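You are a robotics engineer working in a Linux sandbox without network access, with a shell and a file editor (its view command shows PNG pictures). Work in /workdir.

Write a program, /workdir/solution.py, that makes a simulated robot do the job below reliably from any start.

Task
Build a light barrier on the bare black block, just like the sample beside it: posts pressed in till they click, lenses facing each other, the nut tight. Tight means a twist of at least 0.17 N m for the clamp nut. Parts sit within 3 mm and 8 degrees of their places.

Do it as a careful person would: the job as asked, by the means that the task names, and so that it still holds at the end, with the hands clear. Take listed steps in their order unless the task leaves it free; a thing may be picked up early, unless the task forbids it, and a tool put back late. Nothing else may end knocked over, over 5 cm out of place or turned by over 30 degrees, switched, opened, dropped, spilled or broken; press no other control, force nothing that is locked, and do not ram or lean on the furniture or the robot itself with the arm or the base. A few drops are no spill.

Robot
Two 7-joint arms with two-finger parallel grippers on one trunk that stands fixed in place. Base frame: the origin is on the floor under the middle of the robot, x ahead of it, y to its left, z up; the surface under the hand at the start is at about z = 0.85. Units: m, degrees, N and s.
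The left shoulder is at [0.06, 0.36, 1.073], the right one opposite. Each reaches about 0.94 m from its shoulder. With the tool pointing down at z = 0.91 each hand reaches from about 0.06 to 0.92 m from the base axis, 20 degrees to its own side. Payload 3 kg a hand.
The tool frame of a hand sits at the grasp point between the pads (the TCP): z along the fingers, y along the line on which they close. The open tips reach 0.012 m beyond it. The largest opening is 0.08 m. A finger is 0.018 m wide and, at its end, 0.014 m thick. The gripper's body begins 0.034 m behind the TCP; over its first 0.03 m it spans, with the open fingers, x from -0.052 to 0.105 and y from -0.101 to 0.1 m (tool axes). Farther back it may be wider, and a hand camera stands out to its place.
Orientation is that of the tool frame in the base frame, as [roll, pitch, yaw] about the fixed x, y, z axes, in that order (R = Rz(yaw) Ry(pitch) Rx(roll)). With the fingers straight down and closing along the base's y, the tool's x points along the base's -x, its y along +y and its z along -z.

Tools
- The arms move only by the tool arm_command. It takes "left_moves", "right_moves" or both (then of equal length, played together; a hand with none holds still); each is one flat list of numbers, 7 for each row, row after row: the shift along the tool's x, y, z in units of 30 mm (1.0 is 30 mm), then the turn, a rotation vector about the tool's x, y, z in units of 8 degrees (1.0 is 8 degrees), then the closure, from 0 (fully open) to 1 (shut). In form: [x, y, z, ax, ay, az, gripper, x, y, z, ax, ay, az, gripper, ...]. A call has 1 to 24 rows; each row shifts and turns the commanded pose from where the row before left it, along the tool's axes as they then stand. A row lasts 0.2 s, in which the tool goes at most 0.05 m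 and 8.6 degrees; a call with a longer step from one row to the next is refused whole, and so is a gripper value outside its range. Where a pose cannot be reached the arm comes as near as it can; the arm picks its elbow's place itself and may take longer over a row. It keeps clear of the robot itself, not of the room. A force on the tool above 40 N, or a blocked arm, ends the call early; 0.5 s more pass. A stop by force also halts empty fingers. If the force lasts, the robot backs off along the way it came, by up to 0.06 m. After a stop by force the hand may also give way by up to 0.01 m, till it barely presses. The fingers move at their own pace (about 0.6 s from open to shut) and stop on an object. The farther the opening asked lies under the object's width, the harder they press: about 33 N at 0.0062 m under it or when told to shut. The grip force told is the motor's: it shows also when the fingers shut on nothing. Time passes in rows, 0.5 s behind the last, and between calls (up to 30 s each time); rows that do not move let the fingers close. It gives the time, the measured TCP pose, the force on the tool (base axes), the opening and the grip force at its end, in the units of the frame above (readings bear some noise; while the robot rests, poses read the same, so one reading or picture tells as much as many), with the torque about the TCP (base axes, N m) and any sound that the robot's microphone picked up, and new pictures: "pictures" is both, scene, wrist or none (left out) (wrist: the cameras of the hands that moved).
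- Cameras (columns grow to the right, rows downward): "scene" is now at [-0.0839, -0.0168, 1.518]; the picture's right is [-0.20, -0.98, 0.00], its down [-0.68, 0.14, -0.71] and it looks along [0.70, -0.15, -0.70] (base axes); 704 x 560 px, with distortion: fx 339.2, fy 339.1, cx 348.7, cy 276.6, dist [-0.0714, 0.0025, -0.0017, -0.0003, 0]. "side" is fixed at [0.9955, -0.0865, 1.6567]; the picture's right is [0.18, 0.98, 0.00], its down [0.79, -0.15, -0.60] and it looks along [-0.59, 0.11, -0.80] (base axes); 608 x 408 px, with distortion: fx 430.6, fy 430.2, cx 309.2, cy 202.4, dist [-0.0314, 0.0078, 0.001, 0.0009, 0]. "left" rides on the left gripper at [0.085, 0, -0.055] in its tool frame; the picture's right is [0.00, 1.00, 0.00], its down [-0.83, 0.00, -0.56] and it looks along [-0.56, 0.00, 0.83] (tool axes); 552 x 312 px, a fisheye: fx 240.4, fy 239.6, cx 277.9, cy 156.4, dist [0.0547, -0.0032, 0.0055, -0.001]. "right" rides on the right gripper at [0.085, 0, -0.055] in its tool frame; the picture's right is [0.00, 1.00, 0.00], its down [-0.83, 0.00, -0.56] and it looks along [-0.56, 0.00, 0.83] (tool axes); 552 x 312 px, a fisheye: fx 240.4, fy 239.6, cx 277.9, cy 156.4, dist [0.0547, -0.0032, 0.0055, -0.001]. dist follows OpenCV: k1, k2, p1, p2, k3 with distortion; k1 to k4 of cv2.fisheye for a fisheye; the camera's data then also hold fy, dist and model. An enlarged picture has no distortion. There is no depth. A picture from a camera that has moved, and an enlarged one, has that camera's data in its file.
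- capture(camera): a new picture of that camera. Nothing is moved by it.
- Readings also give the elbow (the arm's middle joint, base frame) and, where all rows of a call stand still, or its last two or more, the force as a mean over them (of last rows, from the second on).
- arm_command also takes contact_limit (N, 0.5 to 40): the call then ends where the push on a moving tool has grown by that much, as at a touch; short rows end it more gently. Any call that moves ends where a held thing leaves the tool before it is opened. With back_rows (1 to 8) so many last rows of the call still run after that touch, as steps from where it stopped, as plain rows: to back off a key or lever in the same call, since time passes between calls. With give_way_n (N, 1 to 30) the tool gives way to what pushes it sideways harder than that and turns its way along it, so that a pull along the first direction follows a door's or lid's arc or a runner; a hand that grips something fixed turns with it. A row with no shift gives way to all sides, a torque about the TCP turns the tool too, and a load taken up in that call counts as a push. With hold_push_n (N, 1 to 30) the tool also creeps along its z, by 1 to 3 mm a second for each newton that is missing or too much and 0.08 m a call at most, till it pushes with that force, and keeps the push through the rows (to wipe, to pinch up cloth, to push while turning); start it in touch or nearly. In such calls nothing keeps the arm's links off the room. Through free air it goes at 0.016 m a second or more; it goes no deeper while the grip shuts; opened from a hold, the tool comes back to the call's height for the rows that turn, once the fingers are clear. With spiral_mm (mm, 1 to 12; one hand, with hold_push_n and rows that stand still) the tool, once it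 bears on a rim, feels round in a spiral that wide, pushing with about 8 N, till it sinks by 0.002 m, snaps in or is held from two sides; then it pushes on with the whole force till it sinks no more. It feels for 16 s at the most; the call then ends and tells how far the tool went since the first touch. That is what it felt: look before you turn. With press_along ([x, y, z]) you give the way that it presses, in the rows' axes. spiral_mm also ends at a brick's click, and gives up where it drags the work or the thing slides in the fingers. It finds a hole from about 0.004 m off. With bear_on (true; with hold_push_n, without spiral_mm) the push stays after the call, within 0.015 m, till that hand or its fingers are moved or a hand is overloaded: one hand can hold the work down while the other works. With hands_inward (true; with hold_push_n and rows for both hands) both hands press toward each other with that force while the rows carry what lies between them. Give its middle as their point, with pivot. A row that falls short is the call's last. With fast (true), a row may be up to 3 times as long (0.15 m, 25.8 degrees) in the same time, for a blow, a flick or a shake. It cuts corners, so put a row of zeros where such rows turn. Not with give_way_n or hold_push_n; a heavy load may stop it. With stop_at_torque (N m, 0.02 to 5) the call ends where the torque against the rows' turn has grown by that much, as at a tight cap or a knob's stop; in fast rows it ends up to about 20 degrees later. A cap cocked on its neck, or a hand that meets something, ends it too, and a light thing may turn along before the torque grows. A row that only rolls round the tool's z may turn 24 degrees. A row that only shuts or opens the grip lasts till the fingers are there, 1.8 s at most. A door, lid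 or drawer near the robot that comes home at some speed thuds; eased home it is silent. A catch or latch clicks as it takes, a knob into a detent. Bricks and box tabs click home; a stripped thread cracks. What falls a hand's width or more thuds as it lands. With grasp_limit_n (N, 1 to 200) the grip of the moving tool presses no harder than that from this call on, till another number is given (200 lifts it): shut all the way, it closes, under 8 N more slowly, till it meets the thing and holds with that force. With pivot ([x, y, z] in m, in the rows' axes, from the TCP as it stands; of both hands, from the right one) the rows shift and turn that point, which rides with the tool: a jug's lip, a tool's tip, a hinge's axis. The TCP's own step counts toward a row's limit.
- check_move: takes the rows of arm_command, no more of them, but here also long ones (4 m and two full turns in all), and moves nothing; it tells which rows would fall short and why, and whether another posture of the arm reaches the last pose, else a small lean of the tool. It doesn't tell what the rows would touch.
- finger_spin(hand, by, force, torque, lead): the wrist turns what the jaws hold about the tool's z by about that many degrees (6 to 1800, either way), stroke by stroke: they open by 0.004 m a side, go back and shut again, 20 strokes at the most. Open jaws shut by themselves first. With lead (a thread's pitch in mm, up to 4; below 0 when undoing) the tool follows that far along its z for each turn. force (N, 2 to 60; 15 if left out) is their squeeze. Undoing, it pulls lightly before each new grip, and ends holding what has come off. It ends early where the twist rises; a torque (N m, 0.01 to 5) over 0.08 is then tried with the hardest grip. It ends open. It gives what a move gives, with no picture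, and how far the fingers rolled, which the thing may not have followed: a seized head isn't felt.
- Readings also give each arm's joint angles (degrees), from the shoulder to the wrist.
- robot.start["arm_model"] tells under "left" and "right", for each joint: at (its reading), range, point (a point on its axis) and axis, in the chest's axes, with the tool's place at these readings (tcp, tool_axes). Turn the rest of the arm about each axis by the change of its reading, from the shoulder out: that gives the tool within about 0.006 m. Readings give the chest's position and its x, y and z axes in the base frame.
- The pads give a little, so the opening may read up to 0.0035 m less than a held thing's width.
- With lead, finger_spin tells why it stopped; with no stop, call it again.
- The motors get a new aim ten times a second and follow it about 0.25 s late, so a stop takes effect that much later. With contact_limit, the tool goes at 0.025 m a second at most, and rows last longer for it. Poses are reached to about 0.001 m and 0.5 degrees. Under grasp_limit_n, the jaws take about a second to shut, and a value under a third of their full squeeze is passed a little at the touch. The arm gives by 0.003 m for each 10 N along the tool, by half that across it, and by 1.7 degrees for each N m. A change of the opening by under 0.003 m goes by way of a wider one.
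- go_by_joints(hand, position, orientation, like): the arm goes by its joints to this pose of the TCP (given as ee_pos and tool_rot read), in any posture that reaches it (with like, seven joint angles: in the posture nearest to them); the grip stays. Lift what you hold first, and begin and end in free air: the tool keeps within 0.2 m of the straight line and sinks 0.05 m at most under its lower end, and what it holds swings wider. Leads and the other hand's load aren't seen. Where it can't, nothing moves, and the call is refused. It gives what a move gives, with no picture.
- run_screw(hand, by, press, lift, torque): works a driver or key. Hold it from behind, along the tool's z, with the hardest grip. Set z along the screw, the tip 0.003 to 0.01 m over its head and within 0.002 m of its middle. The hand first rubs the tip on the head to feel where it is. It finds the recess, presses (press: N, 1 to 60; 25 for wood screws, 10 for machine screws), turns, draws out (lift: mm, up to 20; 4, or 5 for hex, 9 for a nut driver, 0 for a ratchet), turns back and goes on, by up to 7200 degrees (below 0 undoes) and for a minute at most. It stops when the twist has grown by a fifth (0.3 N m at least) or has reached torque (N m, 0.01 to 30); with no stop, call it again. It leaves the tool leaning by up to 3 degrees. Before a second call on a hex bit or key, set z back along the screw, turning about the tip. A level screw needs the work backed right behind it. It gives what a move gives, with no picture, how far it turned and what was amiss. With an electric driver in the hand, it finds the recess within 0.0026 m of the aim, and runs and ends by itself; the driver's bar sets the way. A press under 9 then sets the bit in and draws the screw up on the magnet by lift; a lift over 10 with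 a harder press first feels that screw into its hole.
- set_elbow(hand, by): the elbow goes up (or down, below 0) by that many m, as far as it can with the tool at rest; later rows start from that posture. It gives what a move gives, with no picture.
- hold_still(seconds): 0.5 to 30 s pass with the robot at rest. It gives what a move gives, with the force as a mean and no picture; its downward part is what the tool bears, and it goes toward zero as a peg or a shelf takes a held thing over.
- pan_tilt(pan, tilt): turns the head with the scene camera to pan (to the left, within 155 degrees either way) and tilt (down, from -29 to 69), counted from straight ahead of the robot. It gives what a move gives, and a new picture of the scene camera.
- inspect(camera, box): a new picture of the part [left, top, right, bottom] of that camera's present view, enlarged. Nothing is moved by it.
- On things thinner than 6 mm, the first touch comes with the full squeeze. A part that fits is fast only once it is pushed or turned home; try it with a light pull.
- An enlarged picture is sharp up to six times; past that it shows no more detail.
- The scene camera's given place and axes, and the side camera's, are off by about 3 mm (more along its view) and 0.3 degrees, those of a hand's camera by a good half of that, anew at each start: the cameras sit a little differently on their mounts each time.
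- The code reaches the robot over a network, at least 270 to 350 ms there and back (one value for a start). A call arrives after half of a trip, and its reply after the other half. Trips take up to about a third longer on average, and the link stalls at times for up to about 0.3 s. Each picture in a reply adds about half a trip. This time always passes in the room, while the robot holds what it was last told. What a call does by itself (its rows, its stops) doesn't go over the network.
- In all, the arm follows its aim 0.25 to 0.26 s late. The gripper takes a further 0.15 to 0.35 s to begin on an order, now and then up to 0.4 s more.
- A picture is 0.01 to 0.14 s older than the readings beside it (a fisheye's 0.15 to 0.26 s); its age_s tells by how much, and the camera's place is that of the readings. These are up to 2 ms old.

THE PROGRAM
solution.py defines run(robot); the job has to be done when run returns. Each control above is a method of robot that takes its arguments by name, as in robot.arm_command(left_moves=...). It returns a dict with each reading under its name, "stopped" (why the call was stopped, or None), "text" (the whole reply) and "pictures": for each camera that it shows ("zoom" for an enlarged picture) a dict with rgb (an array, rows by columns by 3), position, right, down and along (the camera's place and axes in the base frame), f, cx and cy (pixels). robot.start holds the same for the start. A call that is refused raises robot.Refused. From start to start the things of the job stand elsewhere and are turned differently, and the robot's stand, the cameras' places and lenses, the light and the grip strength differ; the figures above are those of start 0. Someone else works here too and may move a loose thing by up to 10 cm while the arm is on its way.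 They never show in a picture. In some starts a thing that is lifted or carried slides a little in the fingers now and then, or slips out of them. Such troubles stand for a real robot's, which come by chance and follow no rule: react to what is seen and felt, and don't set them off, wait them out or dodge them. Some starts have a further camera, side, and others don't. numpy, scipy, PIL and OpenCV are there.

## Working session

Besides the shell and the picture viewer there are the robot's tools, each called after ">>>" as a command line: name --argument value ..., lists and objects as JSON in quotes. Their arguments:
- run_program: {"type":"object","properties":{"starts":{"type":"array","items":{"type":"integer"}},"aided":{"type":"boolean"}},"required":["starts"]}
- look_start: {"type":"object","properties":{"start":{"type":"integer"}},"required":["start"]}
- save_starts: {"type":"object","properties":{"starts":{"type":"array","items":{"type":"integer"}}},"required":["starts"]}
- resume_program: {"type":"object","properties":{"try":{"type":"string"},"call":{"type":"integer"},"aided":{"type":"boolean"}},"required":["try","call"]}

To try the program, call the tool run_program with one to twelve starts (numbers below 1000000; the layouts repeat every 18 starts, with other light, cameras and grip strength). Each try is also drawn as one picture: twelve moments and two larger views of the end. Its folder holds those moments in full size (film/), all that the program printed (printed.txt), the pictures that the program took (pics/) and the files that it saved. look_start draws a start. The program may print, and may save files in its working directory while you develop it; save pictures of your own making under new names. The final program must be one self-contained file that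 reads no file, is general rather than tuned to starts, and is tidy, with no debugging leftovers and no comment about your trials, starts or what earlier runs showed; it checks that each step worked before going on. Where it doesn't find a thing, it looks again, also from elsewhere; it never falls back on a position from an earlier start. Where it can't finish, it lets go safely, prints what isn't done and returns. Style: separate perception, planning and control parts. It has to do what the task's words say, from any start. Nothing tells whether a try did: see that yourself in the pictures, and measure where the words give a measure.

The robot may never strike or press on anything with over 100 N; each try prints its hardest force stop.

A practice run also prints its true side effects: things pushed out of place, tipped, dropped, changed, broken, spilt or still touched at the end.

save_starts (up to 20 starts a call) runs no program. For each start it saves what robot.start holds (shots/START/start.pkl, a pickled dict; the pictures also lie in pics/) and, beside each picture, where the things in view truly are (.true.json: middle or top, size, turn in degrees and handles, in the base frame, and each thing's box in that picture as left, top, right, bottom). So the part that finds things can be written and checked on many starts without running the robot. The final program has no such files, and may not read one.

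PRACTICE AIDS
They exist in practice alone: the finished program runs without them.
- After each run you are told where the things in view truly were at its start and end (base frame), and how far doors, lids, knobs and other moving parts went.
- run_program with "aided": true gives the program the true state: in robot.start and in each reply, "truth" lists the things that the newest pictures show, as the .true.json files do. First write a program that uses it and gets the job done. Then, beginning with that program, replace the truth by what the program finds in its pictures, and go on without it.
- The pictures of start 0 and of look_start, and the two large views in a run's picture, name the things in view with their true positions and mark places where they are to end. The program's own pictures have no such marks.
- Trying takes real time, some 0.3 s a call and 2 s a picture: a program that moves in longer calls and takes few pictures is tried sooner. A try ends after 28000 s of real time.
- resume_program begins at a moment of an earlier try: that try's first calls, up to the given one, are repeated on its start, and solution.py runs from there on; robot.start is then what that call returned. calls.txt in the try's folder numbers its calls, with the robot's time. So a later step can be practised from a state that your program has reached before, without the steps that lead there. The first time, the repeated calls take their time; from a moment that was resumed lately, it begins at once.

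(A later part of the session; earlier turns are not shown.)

```bash
cd /workdir && cat src/c_plan.py src/d_control.py
```

```text
# ======================================================================================
# Planning
# ======================================================================================

SHOULDERS = {'left': np.array([60, 360, 1073.0]), 'right': np.array([60, -360, 1073.0])}
MIRROR = {'left': 1, 'right': -1}
FINGERS_DOWN = frame(pitch=180)
CAMERA_MOUNT = frame(85, 0, -55, yaw=90, roll=-34.235)
WIND_LIMIT = 147            # how far the last joint may turn from the middle of its range
STRETCH_LIMIT = 710         # how far the wrist may be from the shoulder
OPEN = 80.0
FINGER_ROOM = 12            # how much wider than a part the fingers open


def tool_pose(x, y, z, heading, lean=0.0):
    """Fingers down and leaning towards `heading`, which is also the way the hand's camera looks."""
    return frame(x, y, z, heading, -lean) @ FINGERS_DOWN


def parking_pose(side):
    return tool_pose(360, 430 * MIRROR[side], TABLE + 300, 0)


def quarters(area):
    """Four overlapping pieces of an area."""
    halves = [((low, low + 0.6 * (high - low)), (high - 0.6 * (high - low), high)) for low, high in area]
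    return list(itertools.product(*halves))


def heading_of(tool):
    return np.degrees(np.arctan2(-tool[0, 1], tool[1, 1]))


def bearing(side, point):
    return np.degrees(np.arctan2(*(point[:2] - SHOULDERS[side][:2])[::-1]))


def wind_of(side, tool):
    """About how far the last joint stands from the middle of its range."""
    return wrap(MIRROR[side] * (heading_of(tool) - bearing(side, tool[:3, 3])) + 45)


def heading_at(side, point, wind):
    return bearing(side, point) + MIRROR[side] * (wind - 45)


def wrist_of(side, tool):
    """How far the wrist is from the shoulder, and how far the last joint is from the middle of its range."""
    axis = tool[:3, 2]
    reach = tool[:3, 3] - 207 * axis - SHOULDERS[side]
    outward = reach - (reach @ axis) * axis
    outward /= norm(outward)
    roll = np.degrees(np.arctan2(-outward @ tool[:3, 1], -outward @ tool[:3, 0]))
    return norm(reach - 88 * outward), max(abs(wrap(MIRROR[side] * roll + 45)), abs(wind_of(side, tool)))


def strain(side, tool):
    """How awkward a pose is for an arm: 0 where it is easy, infinite where it is out of reach."""
    stretch, wind = wrist_of(side, tool)
    if not 235 < stretch < STRETCH_LIMIT or wind > WIND_LIMIT:
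        return np.inf
    return max(stretch - 680, 270 - stretch, 0) / 25 + max(wind - 125, 0) / 20


def hand_boxes(opening):
    """The room that a hand takes up, as (low, high) corners in the tool's frame: fingers, then body."""
    pad = opening / 2
    fingers = [((-9, pad, -10), (9, pad + 14, 12)), ((-11, pad, -34), (11, pad + 26, -10))]
    fingers += [((x0, -y1, z0), (x1, -y0, z1)) for (x0, y0, z0), (x1, y1, z1) in fingers]
    body = [((-22, -103, -60), (22, 103, -36)), ((-30, -103, -105), (30, 103, -60)), ((-53, -21, -105), (0, 21, -38)),
            ((65, -16, -80), (106, 16, -34)), ((0, -7, -105), (80, 7, -60)), ((-65, -65, -200), (65, 65, -105))]
    return np.array(fingers + body, float)


def corners_of(box):
    return grid(*zip(*box))


def surface(box, spacing=5.0):
    """Points on the sides and the top of a box."""
    axes = [np.linspace(low, high, int((high - low) / spacing) + 2) for low, high in zip(*box)]
    points = np.stack(np.meshgrid(*axes), -1).reshape(-1, 3)
    return points[(np.isclose(points, box[0] - [0, 0, 1]) | np.isclose(points, box[1])).any(1)]


def column(x, y, top, length, width):
    return np.array([(x - length / 2, y - width / 2, 0), (x + length / 2, y + width / 2, top)])


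def gaps(points, pose, boxes):
    """The least distance, up to 30, from the points to each of the boxes given in the frame `pose`."""
    points = points[points[:, 2] > TABLE + headroom(pose, boxes) - 30]
    local = (points - pose[:3, 3]) @ pose[:3, :3]
    local = local[((local > boxes[:, 0].min(0) - 30) & (local < boxes[:, 1].max(0) + 30)).all(1)][:, None]
    outside = np.maximum(np.maximum(boxes[:, 0] - local, local - boxes[:, 1]), 0)
    return np.sqrt(np.einsum('pbk,pbk->pb', outside, outside).min(0, initial=900.0))


def headroom(pose, boxes):
    """How high above the table the lowest corner of these boxes is."""
    return pose[2, 3] + np.minimum(boxes[:, 0] * pose[2, :3], boxes[:, 1] * pose[2, :3]).sum(1).min() - TABLE


BLOCK_POINTS = np.concatenate([surface(column(0, 0, BLOCK_SIZE[2], *BLOCK_SIZE[:2]), 7),
                               surface(column(*STUD, STUD_TOP, 6, 6)), surface(column(*PIN, PIN_TOP, 6, 6))]
                              + [surface(column(*rim)) for rim in RIMS])
HOLDER_POINTS = np.concatenate([surface(column(0, 0, HOLDER_SIZE[2], *HOLDER_SIZE[:2]))]
                               + [surface(column(*seat[:2, 3], HOLDER_TOP, 20, 24)) for seat in HOLDER_SEATS])
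PART_POINTS = {part: surface(part.box) for part in LOOSE_PARTS + (POST,)}


@dataclass
class World:
    """What is known of the things on the table."""
    block: np.ndarray = None
    sample: np.ndarray = None
    holder: np.ndarray = None
    design: list = field(default_factory=lambda: [*CLAMP, *zip(HEADS, HEAD_SEATS)])    # as the sample shows it
    mounted: list = field(default_factory=list)     # those of them that are on the block
    loose: dict = field(default_factory=dict)       # part: its pose on the table
    stocked: list = field(default_factory=lambda: list(HOLDER_SEATS))
    bare_table: np.ndarray = None                   # points with nothing but table round them

    def placed(self):
        """Every part that is not in a hand, with its pose."""
        parts = list(self.loose.items())
        for base, seats in ((self.block, self.mounted), (self.sample, self.design),
                            (self.holder, [(POST, seat) for seat in self.stocked])):
            parts += [(part, base @ seat) for part, seat in seats if base is not None]
        return parts

    def obstacles(self, but=None):
        """Points on everything, but for the part that stands at the pose `but`."""
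        bases = ((self.block, BLOCK_POINTS), (self.sample, BLOCK_POINTS), (self.holder, HOLDER_POINTS))
        points = [carry(pose, shape) for pose, shape in bases if pose is not None]
        points += [carry(pose, PART_POINTS[part]) for part, pose in self.placed()
                   if but is None or apart(pose, but) > 3]
        return np.concatenate(points + [np.zeros((1, 3))])

    def bodies(self, but=None):
        """The corners of everything that may hide something, but for the part at the pose `but`."""
        return [carry(pose, part.corners) for part, pose in self.placed()
                if part is not POST and (but is None or apart(pose, but) > 3)]

    def built_in(self):
        """The corners of the parts on the sample and on the block."""
        return [carry(pose, part.corners) for part, pose in self.placed()
                if part is not POST and pose[2, 3] > TABLE + 10]

    def take(self, part, pose):
        """Notes that the part at this pose is now in a hand."""
        if part is POST:
            self.stocked = [seat for seat in self.stocked if apart(self.holder @ seat, pose) > 10]
        else:
            del self.loose[part]

    def shift_rough_places(self, shift):
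        """Corrects what has only been seen from afar."""
        self.sample, self.holder = frame(*shift) @ self.sample, frame(*shift) @ self.holder
        self.loose = {part: frame(*shift) @ pose for part, pose in self.loose.items()}
        self.bare_table = self.bare_table + shift


def between(side, start, end, step=40.0, turn=8.0):
    """Poses on the straight way from `start` to `end`, turning the way that the wrist allows."""
    winds = wind_of(side, start), wind_of(side, end)
    leans = [Rotation.from_matrix((frame(yaw=-heading_of(pose)) @ pose)[:3, :3]) for pose in (start, end)]
    change = (leans[1] * leans[0].inv()).as_rotvec()
    swing = MIRROR[side] * (winds[1] - winds[0]) + bearing(side, end[:3, 3]) - bearing(side, start[:3, 3])
    count = int(max(apart(start, end) / step, np.hypot(swing, np.degrees(norm(change))) / turn)) + 1
    poses = []
    for share in np.arange(1, count + 1) / count:
        pose = frame(*(start[:3, 3] + share * (end[:3, 3] - start[:3, 3])), heading_of(start) + share * swing)
        pose[:3, :3] = pose[:3, :3] @ (Rotation.from_rotvec(share * change) * leans[0]).as_matrix()
        poses.append(pose)
    return poses


def along(side, corners, step, turn):
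    """Poses on the way through the corners. Each corner comes twice, so that the arm does not cut it."""
    poses = [corners[0]]
    for corner in corners[1:]:
        if apart(poses[-1], corner) > 0.5 or twist(poses[-1], corner) > 0.5:
            poses += between(side, poses[-1], corner, step, turn) + [corner]
    return poses


def plan_route(side, start, goal, obstacles, opening, load=None):
    """Waypoints up, across and down, as low as is clear of things and of the cables on the table.

    `load` is the part in the hand and its pose in the tool's frame.
    """
    boxes = hand_boxes(opening)

    def clear(tool):
        shapes = [(tool, boxes)] + ([(tool @ load[1], load[0].box[None])] if load else [])
        return all(headroom(*shape) > 20 and gaps(obstacles, *shape).min() > 11 for shape in shapes)

    def overstretch(corners):
        return max(wrist_of(side, pose)[0] for pose in along(side, corners, 20, 8)) - STRETCH_LIMIT - 3

    inward = SHOULDERS[side][:2] - (start[:2, 3] + goal[:2, 3]) / 2
    for height in np.arange(min(start[2, 3], goal[2, 3]), TABLE + 260, 8):
        first, last = (raised(pose, max(height - pose[2, 3], 0)) for pose in (start, goal))
        if clear(first) and clear(last):
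            bends = [frame(*bend * inward / norm(inward)) for bend in (0, 30, 60, 100, 150)]
            ways = [[first, bend @ first, bend @ last, last] for bend in bends]
            corners = next((way for way in ways if overstretch(way) < 0), ways[-1])
            if all(map(clear, along(side, corners, 12, 7))):
                return [start, *corners, goal]
    return [start, goal]


def plan_look(side, point, heading, height, obstacles):
    """A pose, turned as nearly to `heading` as may be, from which a hand sees the point, or None."""
    boxes = hand_boxes(OPEN)
    toward = SHOULDERS[side][:2] - point[:2]
    others = obstacles[norm(obstacles - point, axis=1) > 30] - point
    options = itertools.product(range(-180, 180, 15), (0, 25, 50, 75, 100, 130, -30, -60))
    for turn, back in sorted(options, key=lambda option: abs(option[0]) + abs(option[1])):
        tool = tool_pose(*(point[:2] + back * toward / norm(toward)), point[2] + height, heading + turn)
        if strain(side, raised(tool, 40)) == np.inf or strain(side, tool) == np.inf:
            continue
        while gaps(obstacles, tool, boxes).min() < 12:
            tool = raised(tool, 8)
        camera = tool @ CAMERA_MOUNT
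        right, down, along = carry(inv(camera), point)
        sight = (camera[:3, 3] - point) / norm(camera[:3, 3] - point)
        depth = others @ sight
        blocked = (depth > 0) & (norm(others - depth[:, None] * sight, axis=1) < 12)
        if abs(right) < 0.5 * along and -0.3 < down / along < 0.33 and not blocked.any():
            return tool
    return None


def plan_lens_view(hand, head, evidence):
    """The heading from which the sides of a head that are still in doubt show best."""
    doubtful = [yaw_of(head) + 90 * quarter + 180 for quarter in range(4) if evidence[quarter] >= 0]

    def merit(wind):
        heading = heading_at(hand.side, head[:3, 3], wind)
        shown = sum(abs(wrap(heading - way)) < 50 for way in doubtful)
        return min(shown, max(len(doubtful) - 1, 1)) - abs(wind - wind_of(hand.side, hand.aim)) / 400

    return heading_at(hand.side, head[:3, 3], max(range(-130, 131, 5), key=merit))


@dataclass
class Grasp:
    in_part: np.ndarray     # the tool's pose in the part's frame
    width: float
    cost: float
    square: bool            # the pads lie flat on the part, so that it can be placed exactly


# For each part: how high above its underside the fingertips may stay, how far off its middle they
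# may hold it, and the cost of closing them along its x instead of its y.
HOLDS = {
    AMPLIFIER: ((8, 11), (0, -8, 8, -15, 15), 4),
    STRAP: ((1.5, 4), (0, -10, 10, -20, 20), 6),
    NUT: ((3, 8), (0,), 0),
    SENDER: ((4, 10), (0,), 7),
    RECEIVER: ((4, 10), (0,), 7),
    POST: ((32, 40), (0,), 1),
}
LEANS = (0, 8, -8, 15, -15, 22, -22, 29, -29, 35, -35, 43, -43)


def grasps_of(part):
    """The ways to hold a part, the plainest first. Skew ones only serve to fetch it out of a corner."""
    levels, shifts, crosswise_cost = HOLDS[part]
    length, width, _ = part.size
    low, high = part.box[:, 0]
    ways = [(turn, shift, width, abs(shift) / 8, True)
            for turn in (range(0, 360, 15) if part is NUT else (0, 180)) for shift in shifts]
    if part is not NUT:
        ways += [(turn, (low + high) / 2, high - low, crosswise_cost, part in (POST, STRAP)) for turn in (90, 270)]
    if part not in (NUT, POST):
        for turn, skew in itertools.product((0, 180), (-35, -20, 20, 35)):
            cos, sin = np.cos(np.radians(skew)), abs(np.sin(np.radians(skew)))
            across = min(width * cos + length * sin, (width + 18 * sin) / cos)
            ways.append((turn + skew, 0, across, 4 + abs(skew) / 10, False))
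    grasps = []
    for (turn, shift, across, cost, square), level, lean in itertools.product(ways, levels, LEANS):
        height = level + 12 * np.cos(np.radians(lean)) + 9 * abs(np.sin(np.radians(lean)))
        cost += (abs(lean) + 5 * bool(lean)) / 8 + 1.2 * (level > levels[0])
        grasps.append(Grasp(tool_pose(shift, 0, height, turn, lean), across, cost, square))
    return sorted(grasps, key=lambda grasp: grasp.cost)


GRASPS = {part: grasps_of(part) for part in HOLDS}


def awkwardness(side, tool, width, obstacles, margin):
    """How awkward it is to come down to this pose round a part; infinite if it cannot be done."""
    cost = max(strain(side, tool), strain(side, raised(tool, max(TABLE + 125 - tool[2, 3], 0))))
    boxes = hand_boxes(width + FINGER_ROOM)
    if cost == np.inf or headroom(tool, boxes[:4]) < 0.5 or headroom(tool, boxes[4:]) < 6:
        return np.inf
    for height in (0, 15, 30, 50) if tool[2, 2] > -0.999 else (0,):
        room = gaps(obstacles, raised(tool, height), boxes)
        fingers, body = room[:4].min(), room[4:].min()
        if fingers < margin or body < 3.5:
            return np.inf
        if height == 0:
            cost += max(10 - body, 0) / 3 + max(2 * margin - fingers, 0) / 2
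    return cost


@dataclass
class Transfer:
    side: str
    grasp: Grasp
    source: np.ndarray
    target: np.ndarray
    cost: float


def possible_holds(pose, grasps, obstacles, side_costs, margin):
    """Yields (side, grasp, cost) for each way to have the fingers round a part at `pose`."""
    for grasp, (side, side_cost) in itertools.product(grasps, side_costs.items()):
        cost = side_cost + grasp.cost + awkwardness(side, pose @ grasp.in_part, grasp.width, obstacles, margin)
        if cost < np.inf:
            yield side, grasp, cost


def best_transfer(source, holds, targets, obstacles):
    """The easiest way to take a part from `source` to one of `targets` with one of the holds, or None."""
    best = Transfer(None, None, source, None, np.inf)
    for side, grasp, cost in holds:
        if grasp.cost >= best.cost:
            break
        for target in targets if cost < best.cost else ():
            place = target @ grasp.in_part
            total = (cost + awkwardness(side, place, grasp.width, obstacles, 1.2)
                     + abs(wind_of(side, place) - wind_of(side, source @ grasp.in_part)) / 400)
            if total < best.cost:
                best = Transfer(side, grasp, source, target, total)
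    return best if best.side else None


def alike(part, pose):
    """The poses that put a part in the same place."""
    turns = {NUT: range(0, 360, 45), POST: (0, 180)}.get(part, (0,))
    return [pose @ frame(yaw=turn) for turn in turns]


def free_spots(world, obstacles, near):
    """Bare places on the table, some way apart, the nearest first."""
    chosen = []
    for spot in world.bare_table[np.argsort(norm(world.bare_table - near, axis=1))]:
        if all(norm(spot - other) > 30 for other in chosen) and norm(obstacles[:, :2] - spot[:2], axis=1).min() > 42:
            chosen.append(spot)
            yield spot


def plan_relay(part, source, seat, world, side_costs):
    """A transfer to a bare place from where a second one takes the part to its seat, or None.

    Its cost is that of both.
    """
    obstacles = world.obstacles(but=source)
    square = [grasp for grasp in GRASPS[part] if grasp.square]
    picks = list(itertools.islice(possible_holds(source, GRASPS[part], obstacles, side_costs, 3), 12))
    placings = list(itertools.islice(possible_holds(seat, square, obstacles, side_costs, 1.2), 8))
    if not picks or not placings:
        return None
    least = sum(min(hold[2] for hold in holds) for holds in (picks, placings))
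    relays = []
    for spot in itertools.islice(free_spots(world, obstacles, (source[:3, 3] + seat[:3, 3]) / 2), 20):
        for yaw in range(0, 360, 30):
            first = best_transfer(source, picks, [frame(*spot, yaw)], obstacles)
            second = first and best_transfer(seat, placings, [first.target], obstacles)
            if second:
                first.cost += second.cost
                relays.append(first)
        if any(relay.cost < least + 1 for relay in relays):
            break
    return min(relays, key=lambda relay: relay.cost, default=None)


def plan_step(part, sources, seat, world, side_costs):
    """The next transfer that brings a part from one of the sources towards its seat, or None."""
    square = [grasp for grasp in GRASPS[part] if grasp.square]
    options = []
    for source in sources:
        obstacles = world.obstacles(but=source)
        picks = possible_holds(source, square, obstacles, side_costs, 3)
        options.append(best_transfer(source, picks, alike(part, seat), obstacles))
    best = min(filter(None, options), key=lambda transfer: transfer.cost, default=None)
    if part is not POST and (best is None or best.cost > 6.5):
        relay = plan_relay(part, sources[0], seat, world, side_costs)
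        if relay and (best is None or relay.cost + 2 < best.cost):
            return relay
    return best


# ======================================================================================
# Control
# ======================================================================================

class Hand:
    """One arm with its gripper and its camera."""

    def __init__(self, robot, side):
        self.robot, self.side = robot, side
        self.camera = Camera(robot, side)
        self.calibrated = False
        self.read(robot.start)
        self.aim = self.pose        # the commanded pose, from which the rows count
        self.opening = OPEN         # the commanded opening
        self.load = None            # the part in the fingers and its pose in the tool's frame
        self.camera.shift = (self.pose @ CAMERA_MOUNT - Camera.given_pose(self.camera.full_view))[:3, 3]

    def read(self, reply):
        self.pose = frame(*1000 * np.array(reply[f'{self.side}_ee_pos']), *reply[f'{self.side}_tool_rot'][::-1])
        self.width = 1000 * reply[f'{self.side}_grip_width']
        self.force = np.array(reply[f'{self.side}_ft_force'])
        self.report = reply['text']

    def follow(self, poses, **options):
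        """Plays a row for each pose. Returns whether they all ran without a stop."""
        for first in range(0, len(poses), 24):
            rows = []
            for pose in poses[first:first + 24]:
                step = inv(self.aim) @ pose
                turn = Rotation.from_matrix(step[:3, :3]).as_rotvec(degrees=True)
                rows += [*step[:3, 3] / 30, *turn / 8, 1 - self.opening / OPEN]
                self.aim = pose
            reply = self.robot.arm_command(**{f'{self.side}_moves': [round(float(value), 5) for value in rows]}, **options)
            self.read(reply)
            astray = apart(self.aim, self.pose) > 8 or twist(self.aim, self.pose) > 4
            if reply['stopped'] or astray or 'hold_push_n' in options:
                self.aim = self.pose
            if reply['stopped'] or astray:
                return False
        return True

    def travel(self, goal, obstacles):
        """Goes to a pose over and clear of the obstacles."""
        corners = plan_route(self.side, self.aim, goal, obstacles, max(self.width, self.opening), self.load)
        poses = along(self.side, corners, 25 if self.load else 40, 8)
        if not self.follow(poses[1:-1]) or apart(self.pose, goal) > 12:
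            raise Trouble(f'the {self.side} hand did not get to where it should')

    def lower(self, goal):
        """Goes straight to a pose, feeling its way. Returns whether it got there without a touch."""
        return self.follow(between(self.side, self.aim, goal, 5), contact_limit=8)

    def rise(self, height):
        self.follow(between(self.side, self.aim, raised(self.aim, height), 15))

    def settle(self, goal, tolerance=0.4):
        """Works off the error that friction leaves in the joints."""
        for _ in range(5):
            miss = goal[:3, 3] - self.pose[:3, 3]
            askew = twist(goal, self.pose) > 0.6
            if norm(miss * [1, 1, 0.5]) < tolerance and not askew:
                return
            aim = frame(*miss) @ self.aim
            if askew:
                aim[:3, :3] = goal[:3, :3] @ self.pose[:3, :3].T @ aim[:3, :3]
            self.follow(between(self.side, self.aim, aim, 5))

    def open(self, opening):
        self.opening = min(opening, OPEN)
        self.load = None
        self.follow([self.aim])

    def shut(self, force=200):
        self.opening = 0
        self.follow([self.aim], grasp_limit_n=force)

    def press(self, force, spiral=None):
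        """Presses straight down, on request feeling round for a hole. Returns whether something snapped."""
        options = {'spiral_mm': spiral} if spiral else {}
        self.follow([self.aim] * 5, hold_push_n=force, press_along=[float(-up) for up in self.aim[2, :3]], **options)
        return 'snap' in self.report or 'click' in self.report

    def roll(self, angle, step, **options):
        """Turns clockwise about the fingers. Returns whether the whole turn ran without a stop."""
        angles = np.linspace(0, angle, int(np.ceil(abs(angle) / step)) + 1)[1:]
        return self.follow([self.aim @ frame(yaw=angle) for angle in angles], **options)

    def look(self, point, radius):
        return self.camera.close_up(carry(inv(self.pose @ CAMERA_MOUNT), point), radius)

    def bodies(self):
        """The corners of what hides things from the hand's camera: the fingers and their load."""
        bodies = [carry(self.pose, corners_of(box)) for box in hand_boxes(self.width)[:4]]
        if self.load and self.load[0] is not POST:
            bodies.append(carry(self.pose @ self.load[1], corners_of(self.load[0].box)))
        return bodies
```

```bash
cd /workdir && cat src/e_job.py dev/wrap.py
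```

```text
# ======================================================================================
# The job
# ======================================================================================

class Scout:
    """Moves the cameras about, and keeps the world up to date with what they see."""

    def __init__(self, robot, hands):
        self.robot, self.hands = robot, hands
        self.world = World()
        self.scene = Camera(robot, 'scene')
        self.fixed_cameras = [self.scene] + [Camera(robot, name) for name in robot.start['pictures'] if name == 'side']
        self.busy = None

    def park(self, hand):
        if apart(hand.aim, parking_pose(hand.side)) > 10:
            hand.travel(parking_pose(hand.side), self.world.obstacles())

    def call(self, side):
        """Makes way for a hand and returns it."""
        for hand in self.hands.values():
            if hand.side != side:
                self.park(hand)
        self.busy = side
        return self.hands[side]

    def ready(self, side):
        """As `call`, but with the hand's camera calibrated."""
        hand = self.call(side)
        if not hand.calibrated:
            self.calibrate(hand)
        return hand

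    def side_costs(self):
        """What it costs to use each hand: changing hands takes time, the first time most."""
        return {side: (side != self.busy) + (not hand.calibrated) for side, hand in self.hands.items()}

    def side_for(self, point):
        costs = self.side_costs()
        return min(costs, key=lambda side: costs[side] + max(norm(point - SHOULDERS[side]) - 720, 0) / 30)

    def view(self, hand, point, heading, height, radius):
        """A picture of a point from above, looking as nearly along `heading` as the arm can."""
        obstacles = self.world.obstacles()
        pose = plan_look(hand.side, point, heading, height, obstacles)
        if pose is None:
            raise Trouble(f'the {hand.side} hand cannot get a view')
        hand.travel(pose, obstacles)
        return hand.look(point, radius)

    def hidden(self, hand, picture, but=None):
        return picture.cover(hand.bodies() + self.world.bodies(but), 3).astype(np.float32)

    def overviews(self):
        """Pictures of the table, each from a new place or of a new piece of it."""
        for hand in self.hands.values():
            self.park(hand)
        self.scene.full_view = self.robot.pan_tilt(pan=0, tilt=49)['pictures']['scene']
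        for camera in self.fixed_cameras:
            for area in [WORK_AREA] + quarters(WORK_AREA):
                yield camera.overview(area)
        for turn in (0, -70):
            for area in quarters(WORK_AREA):
                middle = np.append(np.mean(area, 1), TABLE)
                hand = self.call('left' if middle[1] > 0 else 'right')
                yield self.view(hand, middle, bearing(hand.side, middle) + turn * MIRROR[hand.side], 230, 300)

    def survey(self, parts=LOOSE_PARTS):
        """Looks over the table till the block, the sample, the holder and these parts are all found."""
        world = self.world
        for picture in self.overviews():
            self.find_bases(picture)
            if world.sample is not None:
                self.note_parts(picture, [part for part in parts if part not in world.loose])
            bases = (world.sample, world.block, world.holder)
            if all(pose is not None for pose in bases) and all(part in world.loose for part in parts):
                return
        raise Trouble('some of the kit is nowhere to be seen')

    def find_bases(self, picture):
        world = self.world

        def found(pose, score):
            return pose if score > 0.5 else None

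        if world.sample is None:
            world.sample = found(*search_sample(picture, WORK_AREA))
        if world.sample is not None and world.block is None:
            world.block = found(*search_block(picture, WORK_AREA, world.mounted, [world.sample]))
        if world.block is not None and world.holder is None:
            world.holder = found(*search_holder(picture, WORK_AREA, [world.sample, world.block]))

    def note_parts(self, picture, parts):
        for part in parts:
            pose = find_part(picture, part, WORK_AREA, self.world.built_in())
            if pose is not None:
                self.world.loose[part] = pose

    def calibrate(self, hand):
        """Finds how the hand's camera sits, from three views of the block, and the block's exact pose."""
        world = self.world
        middle = carry(world.block, [0, 0, 35])
        winds = (-85, 5, 95) if wind_of(hand.side, hand.aim) < 0 else (95, 5, -85)
        pictures, hidden = [], []
        for wind, height in zip(winds, (95, 75, 115)):
            pictures.append(self.view(hand, middle, heading_at(hand.side, middle, wind), height, 90))
            hidden.append(self.hidden(hand, pictures[-1]))
        rough, score = max((search_block(picture, around(world.block, 110), world.mounted, [world.sample])
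                            for picture in pictures), key=lambda found: found[1])
        mount = fit_camera_mount(pictures, rough, hidden)
        if score < 0.4 or mount.share < 0.35:
            raise Trouble('the block does not show clearly')
        hand.camera.correction = hand.camera.correction @ mount.pose
        hand.calibrated = True
        for picture in pictures:
            picture.camera = picture.camera @ mount.pose
        world.block = fit_block(pictures, rough, hidden=hidden).pose

    def take_stock(self):
        """Finds the kit, and reads from the sample what is to be built."""
        world = self.world
        self.survey()
        overview = self.scene.overview(WORK_AREA)
        rough = fit_block([overview], world.block).pose
        things = [world.block, world.sample, world.holder, *world.loose.values()]
        world.bare_table = find_bare_table(overview, things, [carry(pose, part.corners) for part, pose in world.loose.items()])
        self.ready(self.side_for(world.sample[:3, 3]))
        if apart(rough, world.block) < 20:
            self.scene.shift = world.block[:3, 3] - rough[:3, 3]
            world.shift_rough_places(self.scene.shift)
        self.examine_sample()
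        self.examine_holder()

    def examine_sample(self):
        world = self.world
        hand = self.ready(self.side_for(world.sample[:3, 3]))
        for turn in (90, 40, 140, 0, 180):
            picture = self.view(hand, carry(world.sample, [0, 0, 70]), yaw_of(world.sample) + turn, 90, 100)
            reading = read_sample(picture, search_sample(picture, around(world.sample, 30))[0])
            if reading:
                world.sample, world.design = reading
                return
        raise Trouble('the sample does not show clearly')

    def examine_holder(self):
        world = self.world
        for turn in (0, -60, 60, 0):
            middle = carry(world.holder, [0, 0, 10])
            hand = self.ready(self.side_for(middle))
            picture = self.view(hand, middle, bearing(hand.side, middle) + turn, 110, 80)
            rough, score = search_holder(picture, around(world.holder, 30))
            fit = fit_holder([picture], POST.nearest_turn(rough, world.holder), [self.hidden(hand, picture)])
            if score > 0.45 and fit.share > 0.35:
                world.holder = fit.pose
                return
            if turn:
                world.holder, before = None, world.holder
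                self.survey([])
                world.holder = POST.nearest_turn(world.holder, before)
        raise Trouble('the post holder does not show clearly')

    def examine_block(self, hand):
        """Measures the block from where the hand is."""
        world = self.world
        picture = hand.look(carry(world.block, [0, 0, 35]), 80)
        fit = fit_block([picture], world.block, (3, 2, 1.2, 0.7), [self.hidden(hand, picture)])
        if fit.share < 0.35 or fit.matched < 25:
            raise Trouble('the block is not where it was')
        world.block = fit.pose

    def examine_part(self, part):
        """Measures a loose part from close by, and finds which way round it lies."""
        world = self.world
        evidence, heading = np.zeros(4), None
        for _ in range(7):
            if part not in world.loose:
                self.survey([part])
            expected = world.loose[part]
            middle = part.middle(expected)
            hand = self.ready(self.side_for(middle))
            heading = bearing(hand.side, middle) if heading is None else heading
            picture = self.view(hand, middle, heading, 75, 60)
            pose = measure_part(picture, part, expected, 60, world.built_in())
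            if pose is None:
                del world.loose[part]
                heading += 50
                continue
            world.loose[part] = pose
            if part in HEADS:
                if apart(pose, expected) > 3 or twist(pose, expected) > 8:
                    evidence[:] = 0
                evidence += lens_evidence(picture, part, pose, self.hidden(hand, picture, pose))
                lens_shows, rest_is_bare = (evidence > 0).sum() == 1, (evidence < 0).sum() == 3
                facing = pose @ frame(yaw=90 * evidence.argmax()) if lens_shows or rest_is_bare else None
                heading = plan_lens_view(hand, pose, evidence)
            else:
                facing = pose if part is NUT else face_forward(picture, part, pose)
                heading += 70
            if facing is not None:
                world.loose[part] = facing
                return facing
        raise Trouble(f'the {part.name} does not show clearly')


class Builder:
    """Takes the parts to the block, one after the other."""

    def __init__(self, robot):
        self.hands = {side: Hand(robot, side) for side in SHOULDERS}
        self.scout = Scout(robot, self.hands)
        self.world = self.scout.world

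    def build(self):
        self.scout.take_stock()
        for part, seat in self.world.design:
            self.persist(self.mount, part, seat)
            if part is NUT:
                self.persist(self.tighten)

    def persist(self, step, *arguments):
        for attempts_left in range(5, -1, -1):
            try:
                return step(*arguments)
            except Trouble as trouble:
                if not attempts_left:
                    raise
                print(f'Trying again: {trouble}.')
                self.let_go()

    def let_go(self):
        for hand in self.hands.values():
            if hand.load and hand.width > 5:
                raise Trouble('holding')
            if hand.load:
                part, held = hand.load
                hand.look(part.middle(hand.pose @ held), 200)
                hand.open(40)
                hand.rise(40)
                hand.look(part.middle(hand.pose @ held) - [0, 0, 80], 200)
            if hand.pose[2, 3] < TABLE + 120:
                hand.open(hand.width + FINGER_ROOM * (hand.opening == 0))
                hand.rise(40)

    def mount(self, part, seat):
        world = self.world
        for _ in range(3):
            if part is POST:
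                self.scout.examine_holder()
                sources = [world.holder @ stock for stock in world.stocked]
            else:
                sources = [self.scout.examine_part(part)]
            transfer = plan_step(part, sources, world.block @ seat, world, self.scout.side_costs())
            if transfer is None:
                raise Trouble(f'there is no way to take the {part.name} to its seat')
            hand = self.scout.ready(transfer.side)
            self.pick(hand, part, transfer)
            if apart(transfer.target, world.block @ seat) < 10:
                self.insert(hand, part, seat @ frame(yaw=45 * round((yaw_of(transfer.target) - yaw_of(world.block @ seat)) / 45)))
                return
            self.set_down(hand, transfer.target)
        raise Trouble(f'the {part.name} cannot be held in a way that suits its seat')

    def pick(self, hand, part, transfer):
        world, grasp, source = self.world, transfer.grasp, transfer.source
        hand.opening = min(grasp.width + FINGER_ROOM, OPEN)
        hover = part.size[2] + 12 + 16 - grasp.in_part[2, 3]
        hand.travel(raised(source @ grasp.in_part, hover), world.obstacles())
        source = self.recheck(hand, part, source)
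        if not hand.lower(source @ grasp.in_part):
            raise Trouble(f'the fingers met something on their way to the {part.name}')
        source = self.recheck(hand, part, source)
        hand.settle(source @ grasp.in_part, 0.5)
        hand.shut()
        if not (grasp.width - 3 if grasp.square else part.size[1] - 3) < hand.width < grasp.width + 2:
            raise Trouble(f'the fingers did not close on the {part.name}')
        held = inv(hand.pose) @ source
        held[1, 3] = inv(grasp.in_part)[1, 3]
        hand.load = (part, held)
        world.take(part, source)
        self.check_load(hand)
        hand.rise(25)
        self.check_load(hand)

    def recheck(self, hand, part, source):
        """The pose of a part that the hand is about to take, if it has not been moved."""
        world = self.world
        if part is POST:
            picture = hand.look(carry(world.holder, [0, 0, 10]), 60)
            fit = fit_holder([picture], world.holder, [self.scout.hidden(hand, picture)])
            if fit.share < 0.3 or apart(fit.pose, world.holder) > 4:
                raise Trouble('the post holder is not where it was')
            source, world.holder = fit.pose @ inv(world.holder) @ source, fit.pose
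            return source
        fit = fit_part([hand.look(part.middle(source), 45)], part, source)
        if fit.share < 0.35 or apart(fit.pose, source) > 4:
            raise Trouble(f'the {part.name} is not where it was')
        world.loose[part] = frame(*fit.pose[:3, 3], yaw_of(source)) if part is NUT else fit.pose
        return world.loose[part]

    def check_load(self, hand):
        part, held = hand.load
        if hand.width < 5:
            hand.load = None
            raise Trouble(f'the {part.name} slipped out of the fingers')
        picture = hand.look(part.middle(hand.pose @ held), 0.5 * norm(part.size) + 8)
        if part is not POST:
            return fit_held(picture, part, hand.pose, held)

    def set_down(self, hand, spot):
        part, held = hand.load
        hand.travel(raised(spot, 15) @ inv(held), self.world.obstacles())
        self.check_load(hand)
        hand.lower(raised(spot, -5) @ inv(held))
        hand.open(hand.width + FINGER_ROOM)
        self.world.loose[part] = spot
        hand.rise(35)

    def insert(self, hand, part, seat):
        world = self.world
        rest = THREAD_LENGTH if part is NUT else 0

        def above(height):
            return raised(world.block @ seat, height) @ inv(hand.load[1])

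        hand.travel(above(ENTRY[part] + 18), world.obstacles())
        for _ in range(3):
            self.scout.examine_block(hand)
            self.check_load(hand)
            if hand.lower(above(ENTRY[part] + 2.5)):
                hand.settle(above(ENTRY[part] + 2.5))
                self.check_load(hand)
                snapped = hand.press(6, 2)
                if part is POST and not snapped:
                    snapped = hand.press(25)
                if abs(hand.pose[2, 3] - above(rest)[2, 3]) < 2:
                    break
            hand.rise(above(ENTRY[part] + 18)[2, 3] - hand.aim[2, 3])
        else:
            raise Trouble(f'the {part.name} does not go into its seat')
        hand.open(hand.width + FINGER_ROOM)
        world.mounted.append((part, seat))
        hand.rise(35)
        self.check_seated(hand, part, raised(seat, rest))

    def check_seated(self, hand, part, seat):
        pose = self.world.block @ seat
        picture = hand.look(part.middle(pose), 45)
        if part is not POST:
            return fit_part([picture], part, pose, hidden=[self.scout.hidden(hand, picture, pose)], free_height=True)

    def tighten(self):
        world = self.world
        stud = carry(world.block, [*STUD, 73])
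        hand = self.scout.ready(self.scout.side_for(stud))
        start = tool_pose(*stud, heading_at(hand.side, stud, 120 * MIRROR[hand.side]))
        hand.opening = 33
        hand.travel(raised(start, 25), world.obstacles())
        self.scout.examine_block(hand)
        start = frame(*(carry(world.block, [*STUD, 73]) - stud)) @ start
        hand.lower(start)
        for _ in range(16):
            hand.settle(start, 0.5)
            self.check_seated(hand, NUT, raised(NUT_SEAT, 3))
            hand.shut(8)
            free = hand.roll(240, 20, stop_at_torque=0.08)
            hand.open(33)
            hand.roll(-240 if free else -((heading_of(start) - heading_of(hand.aim)) % 360), 24)
            if not free:
                hand.settle(start, 0.5)
                hand.shut()
                if not hand.roll(48, 2, stop_at_torque=0.28):
                    break
                hand.open(33)
                hand.roll(-48, 24)
        for limit in (0.28, 0.28, 0.22):
            hand.open(33)
            hand.shut()
            hand.roll(20, 1, stop_at_torque=limit)
        hand.open(33)
        self.check_seated(hand, NUT, NUT_SEAT)
        hand.rise(35)


def run(robot):
    builder = Builder(robot)
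    try:
        builder.build()
        print('The light barrier is built.')
    except Trouble as trouble:
        print(f'Not finished: {trouble}.')
    for hand in builder.hands.values():
        builder.scout.park(hand)


# ---------------- dev only ----------------
import pickle, time, traceback
np.set_printoptions(precision=1, suppress=True, linewidth=200)
LOG, TEXT, REPLAY = [], [], False
TNAME = {AMPLIFIER: 'fibre amplifier', STRAP: 'clamp strap', NUT: 'clamp nut', SENDER: 'sender head', RECEIVER: 'receiver head', POST: 'acrylic post'}
class Rec:
    def __init__(s, robot):
        s._r = robot; s.start = robot.start; s.Refused = robot.Refused; s.truth = []; s.t = 0
        s._keep('start', {}, robot.start)
    def _keep(s, name, kw, r):
        s.t = r.get('t', s.t)
        if r.get('pictures'): s.truth = r.get('truth') or []
        if REPLAY: return
        c = dict(r); c['pictures'] = {}
        for k, v in (r.get('pictures') or {}).items():
            v = dict(v); v['sum'] = int(v.pop('rgb').sum()); c['pictures'][k] = v
        LOG.append((name, kw, c))
    def __getattr__(s, name):
        f = getattr(s._r, name)
        def g(**kw):
            r = f(**kw); s._keep(name, kw, r); s.n += 1
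            extra = [l[:110] for l in r['text'].split('\n') if 'heard' in l]
            if name != 'inspect' and (r.get('stopped') or extra):
                o = {k: v for k, v in kw.items() if 'moves' not in k and k != 'press_along'}
                say('   ', o, (r.get('stopped') or '')[:150], extra)
            return r
        return g
    n = 0
R = None
def say(*a): TEXT.append(f'{R.t:6.1f} #{R.n} ' + ' '.join(map(str, a)))
def terr(name, pose, mid, per=360):
    c = carry(pose, mid); ts = [t for t in R.truth if t['name'] == name and 'centre' in t]
    if not ts: return '?'
    t = min(ts, key=lambda t: norm(np.array(t['centre']) * 1e3 - c))
    return f"{c - np.array(t['centre']) * 1e3} {wrap(yaw_of(pose) - t.get('yaw', 0), per):.1f}" + (f" tilt {t['tilt']}" if t.get('tilt') else '')
def perr(part, pose):
    return terr(TNAME[part], pose, part.box.mean(0), 15 if part is NUT else 180 if part is POST else 360)
def hook(owner, name, after):
    get = (lambda: owner[name]) if isinstance(owner, dict) else (lambda: getattr(owner, name))
    try: f = get()
    except (KeyError, AttributeError): return
    def g(*a, **k):
        try: r = f(*a, **k)
        except Trouble as e:
            if not getattr(e, 'said', 0): say('TROUBLE', name, e); e.said = 1
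            raise
        m = after(r, *a, **k)
        if m: say(name, m)
        return r
    owner.__setitem__(name, g) if isinstance(owner, dict) else setattr(owner, name, g)
G = globals()
def berr(w): return terr('barrier block', w.block, [0, 0, 34])
def lean_of(T): return np.degrees(np.arcsin(np.clip(T[:3, 2] @ frame(yaw=heading_of(T))[:3, 0], -1, 1)))
hook(G, 'fit_camera_mount', lambda r, *a, **k: f'{np.round(r.values[:6] * [1, 1, 1, 10, 10, 10], 1)} {r.share:.2f}')
hook(G, 'fit_block', lambda r, *a, **k: f"{r.values} {r.share:.2f} n{r.matched} err {terr('barrier block', r.pose, [0, 0, 34])}")
hook(G, 'fit_holder', lambda r, *a, **k: f"{r.share:.2f} n{r.matched} err {terr('post holder', r.pose, [0, 0, 10], 180)}")
hook(G, 'fit_part', lambda r, p, part, *a, **k: f'{part.colour} {r.values} {r.share:.2f} err {perr(part, r.pose)}')
hook(G, 'lens_evidence', lambda r, *a, **k: str(r))
hook(G, 'plan_step', lambda r, part, src, seat, *a, **k: r and f'{part.name} {r.side} cost {r.cost:.1f} lean {lean_of(r.grasp.in_part):.0f} turn {heading_of(r.grasp.in_part):.0f} at {r.grasp.in_part[:3, 3]} {"RELAY" if apart(r.target, seat) > 10 else ""}')
hook(Scout, 'survey', lambda r, s, *a: ' '.join(f'{p.colour}{P[:2, 3]}' for p, P in s.world.loose.items()))
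hook(Scout, 'take_stock', lambda r, s: f'shift {s.scene.shift} bare {len(s.world.bare_table)}')
hook(Scout, 'examine_sample', lambda r, s: terr('sample barrier', s.world.sample, [0, 0, 50]))
for n in ('examine_part', 'examine_holder', 'examine_block', 'calibrate', 'view'): hook(Scout, n, lambda *a, **k: None)
hook(Builder, 'check_load', lambda r, s, h, *a, **k: h.load and f'w{h.width:.1f} ' + (f'{r.values} {r.share:.2f} ' if r else '') + f'true-off {perr(h.load[0], h.pose @ h.load[1])}')
for n in ('pick', 'insert', 'set_down', 'tighten', 'mount'): hook(Builder, n, lambda *a, **k: 'done')
hook(Hand, 'press', lambda r, h, *a, **k: f'{a} snap {r} z {(h.pose @ h.load[1])[2, 3] - TABLE if h.load else 0:.1f} F {h.force}')
hook(Hand, 'settle', lambda r, h, g, *a, **k: (apart(g, h.pose) > 1 or twist(g, h.pose) > 0.8) and f'left {h.pose[:3, 3] - g[:3, 3]} {twist(g, h.pose):.1f}')
hook(Hand, 'roll', lambda r, h, a, st, **k: k and f'{a:.0f} {r} wind {wind_of(h.side, h.pose):.0f} w{h.width:.1f} F {h.force} nut {[(t["centre"][2], t["yaw"]) for t in R.truth if t["name"] == "clamp nut"]}')
_run = run
_print = print
def print(*a): say('PRINT', *a); _print(*a)
def run(robot):
    global R
    R = Rec(robot)
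    try: _run(R)
    except Exception:
        say(traceback.format_exc()); _print(traceback.format_exc()[-600:])
    _print('t', R.t, 'calls', R.n)
    if not REPLAY:
        pickle.dump(LOG, open('rec.pkl', 'wb')); open('log.txt', 'w').write('\n'.join(TEXT) + '\n')
```

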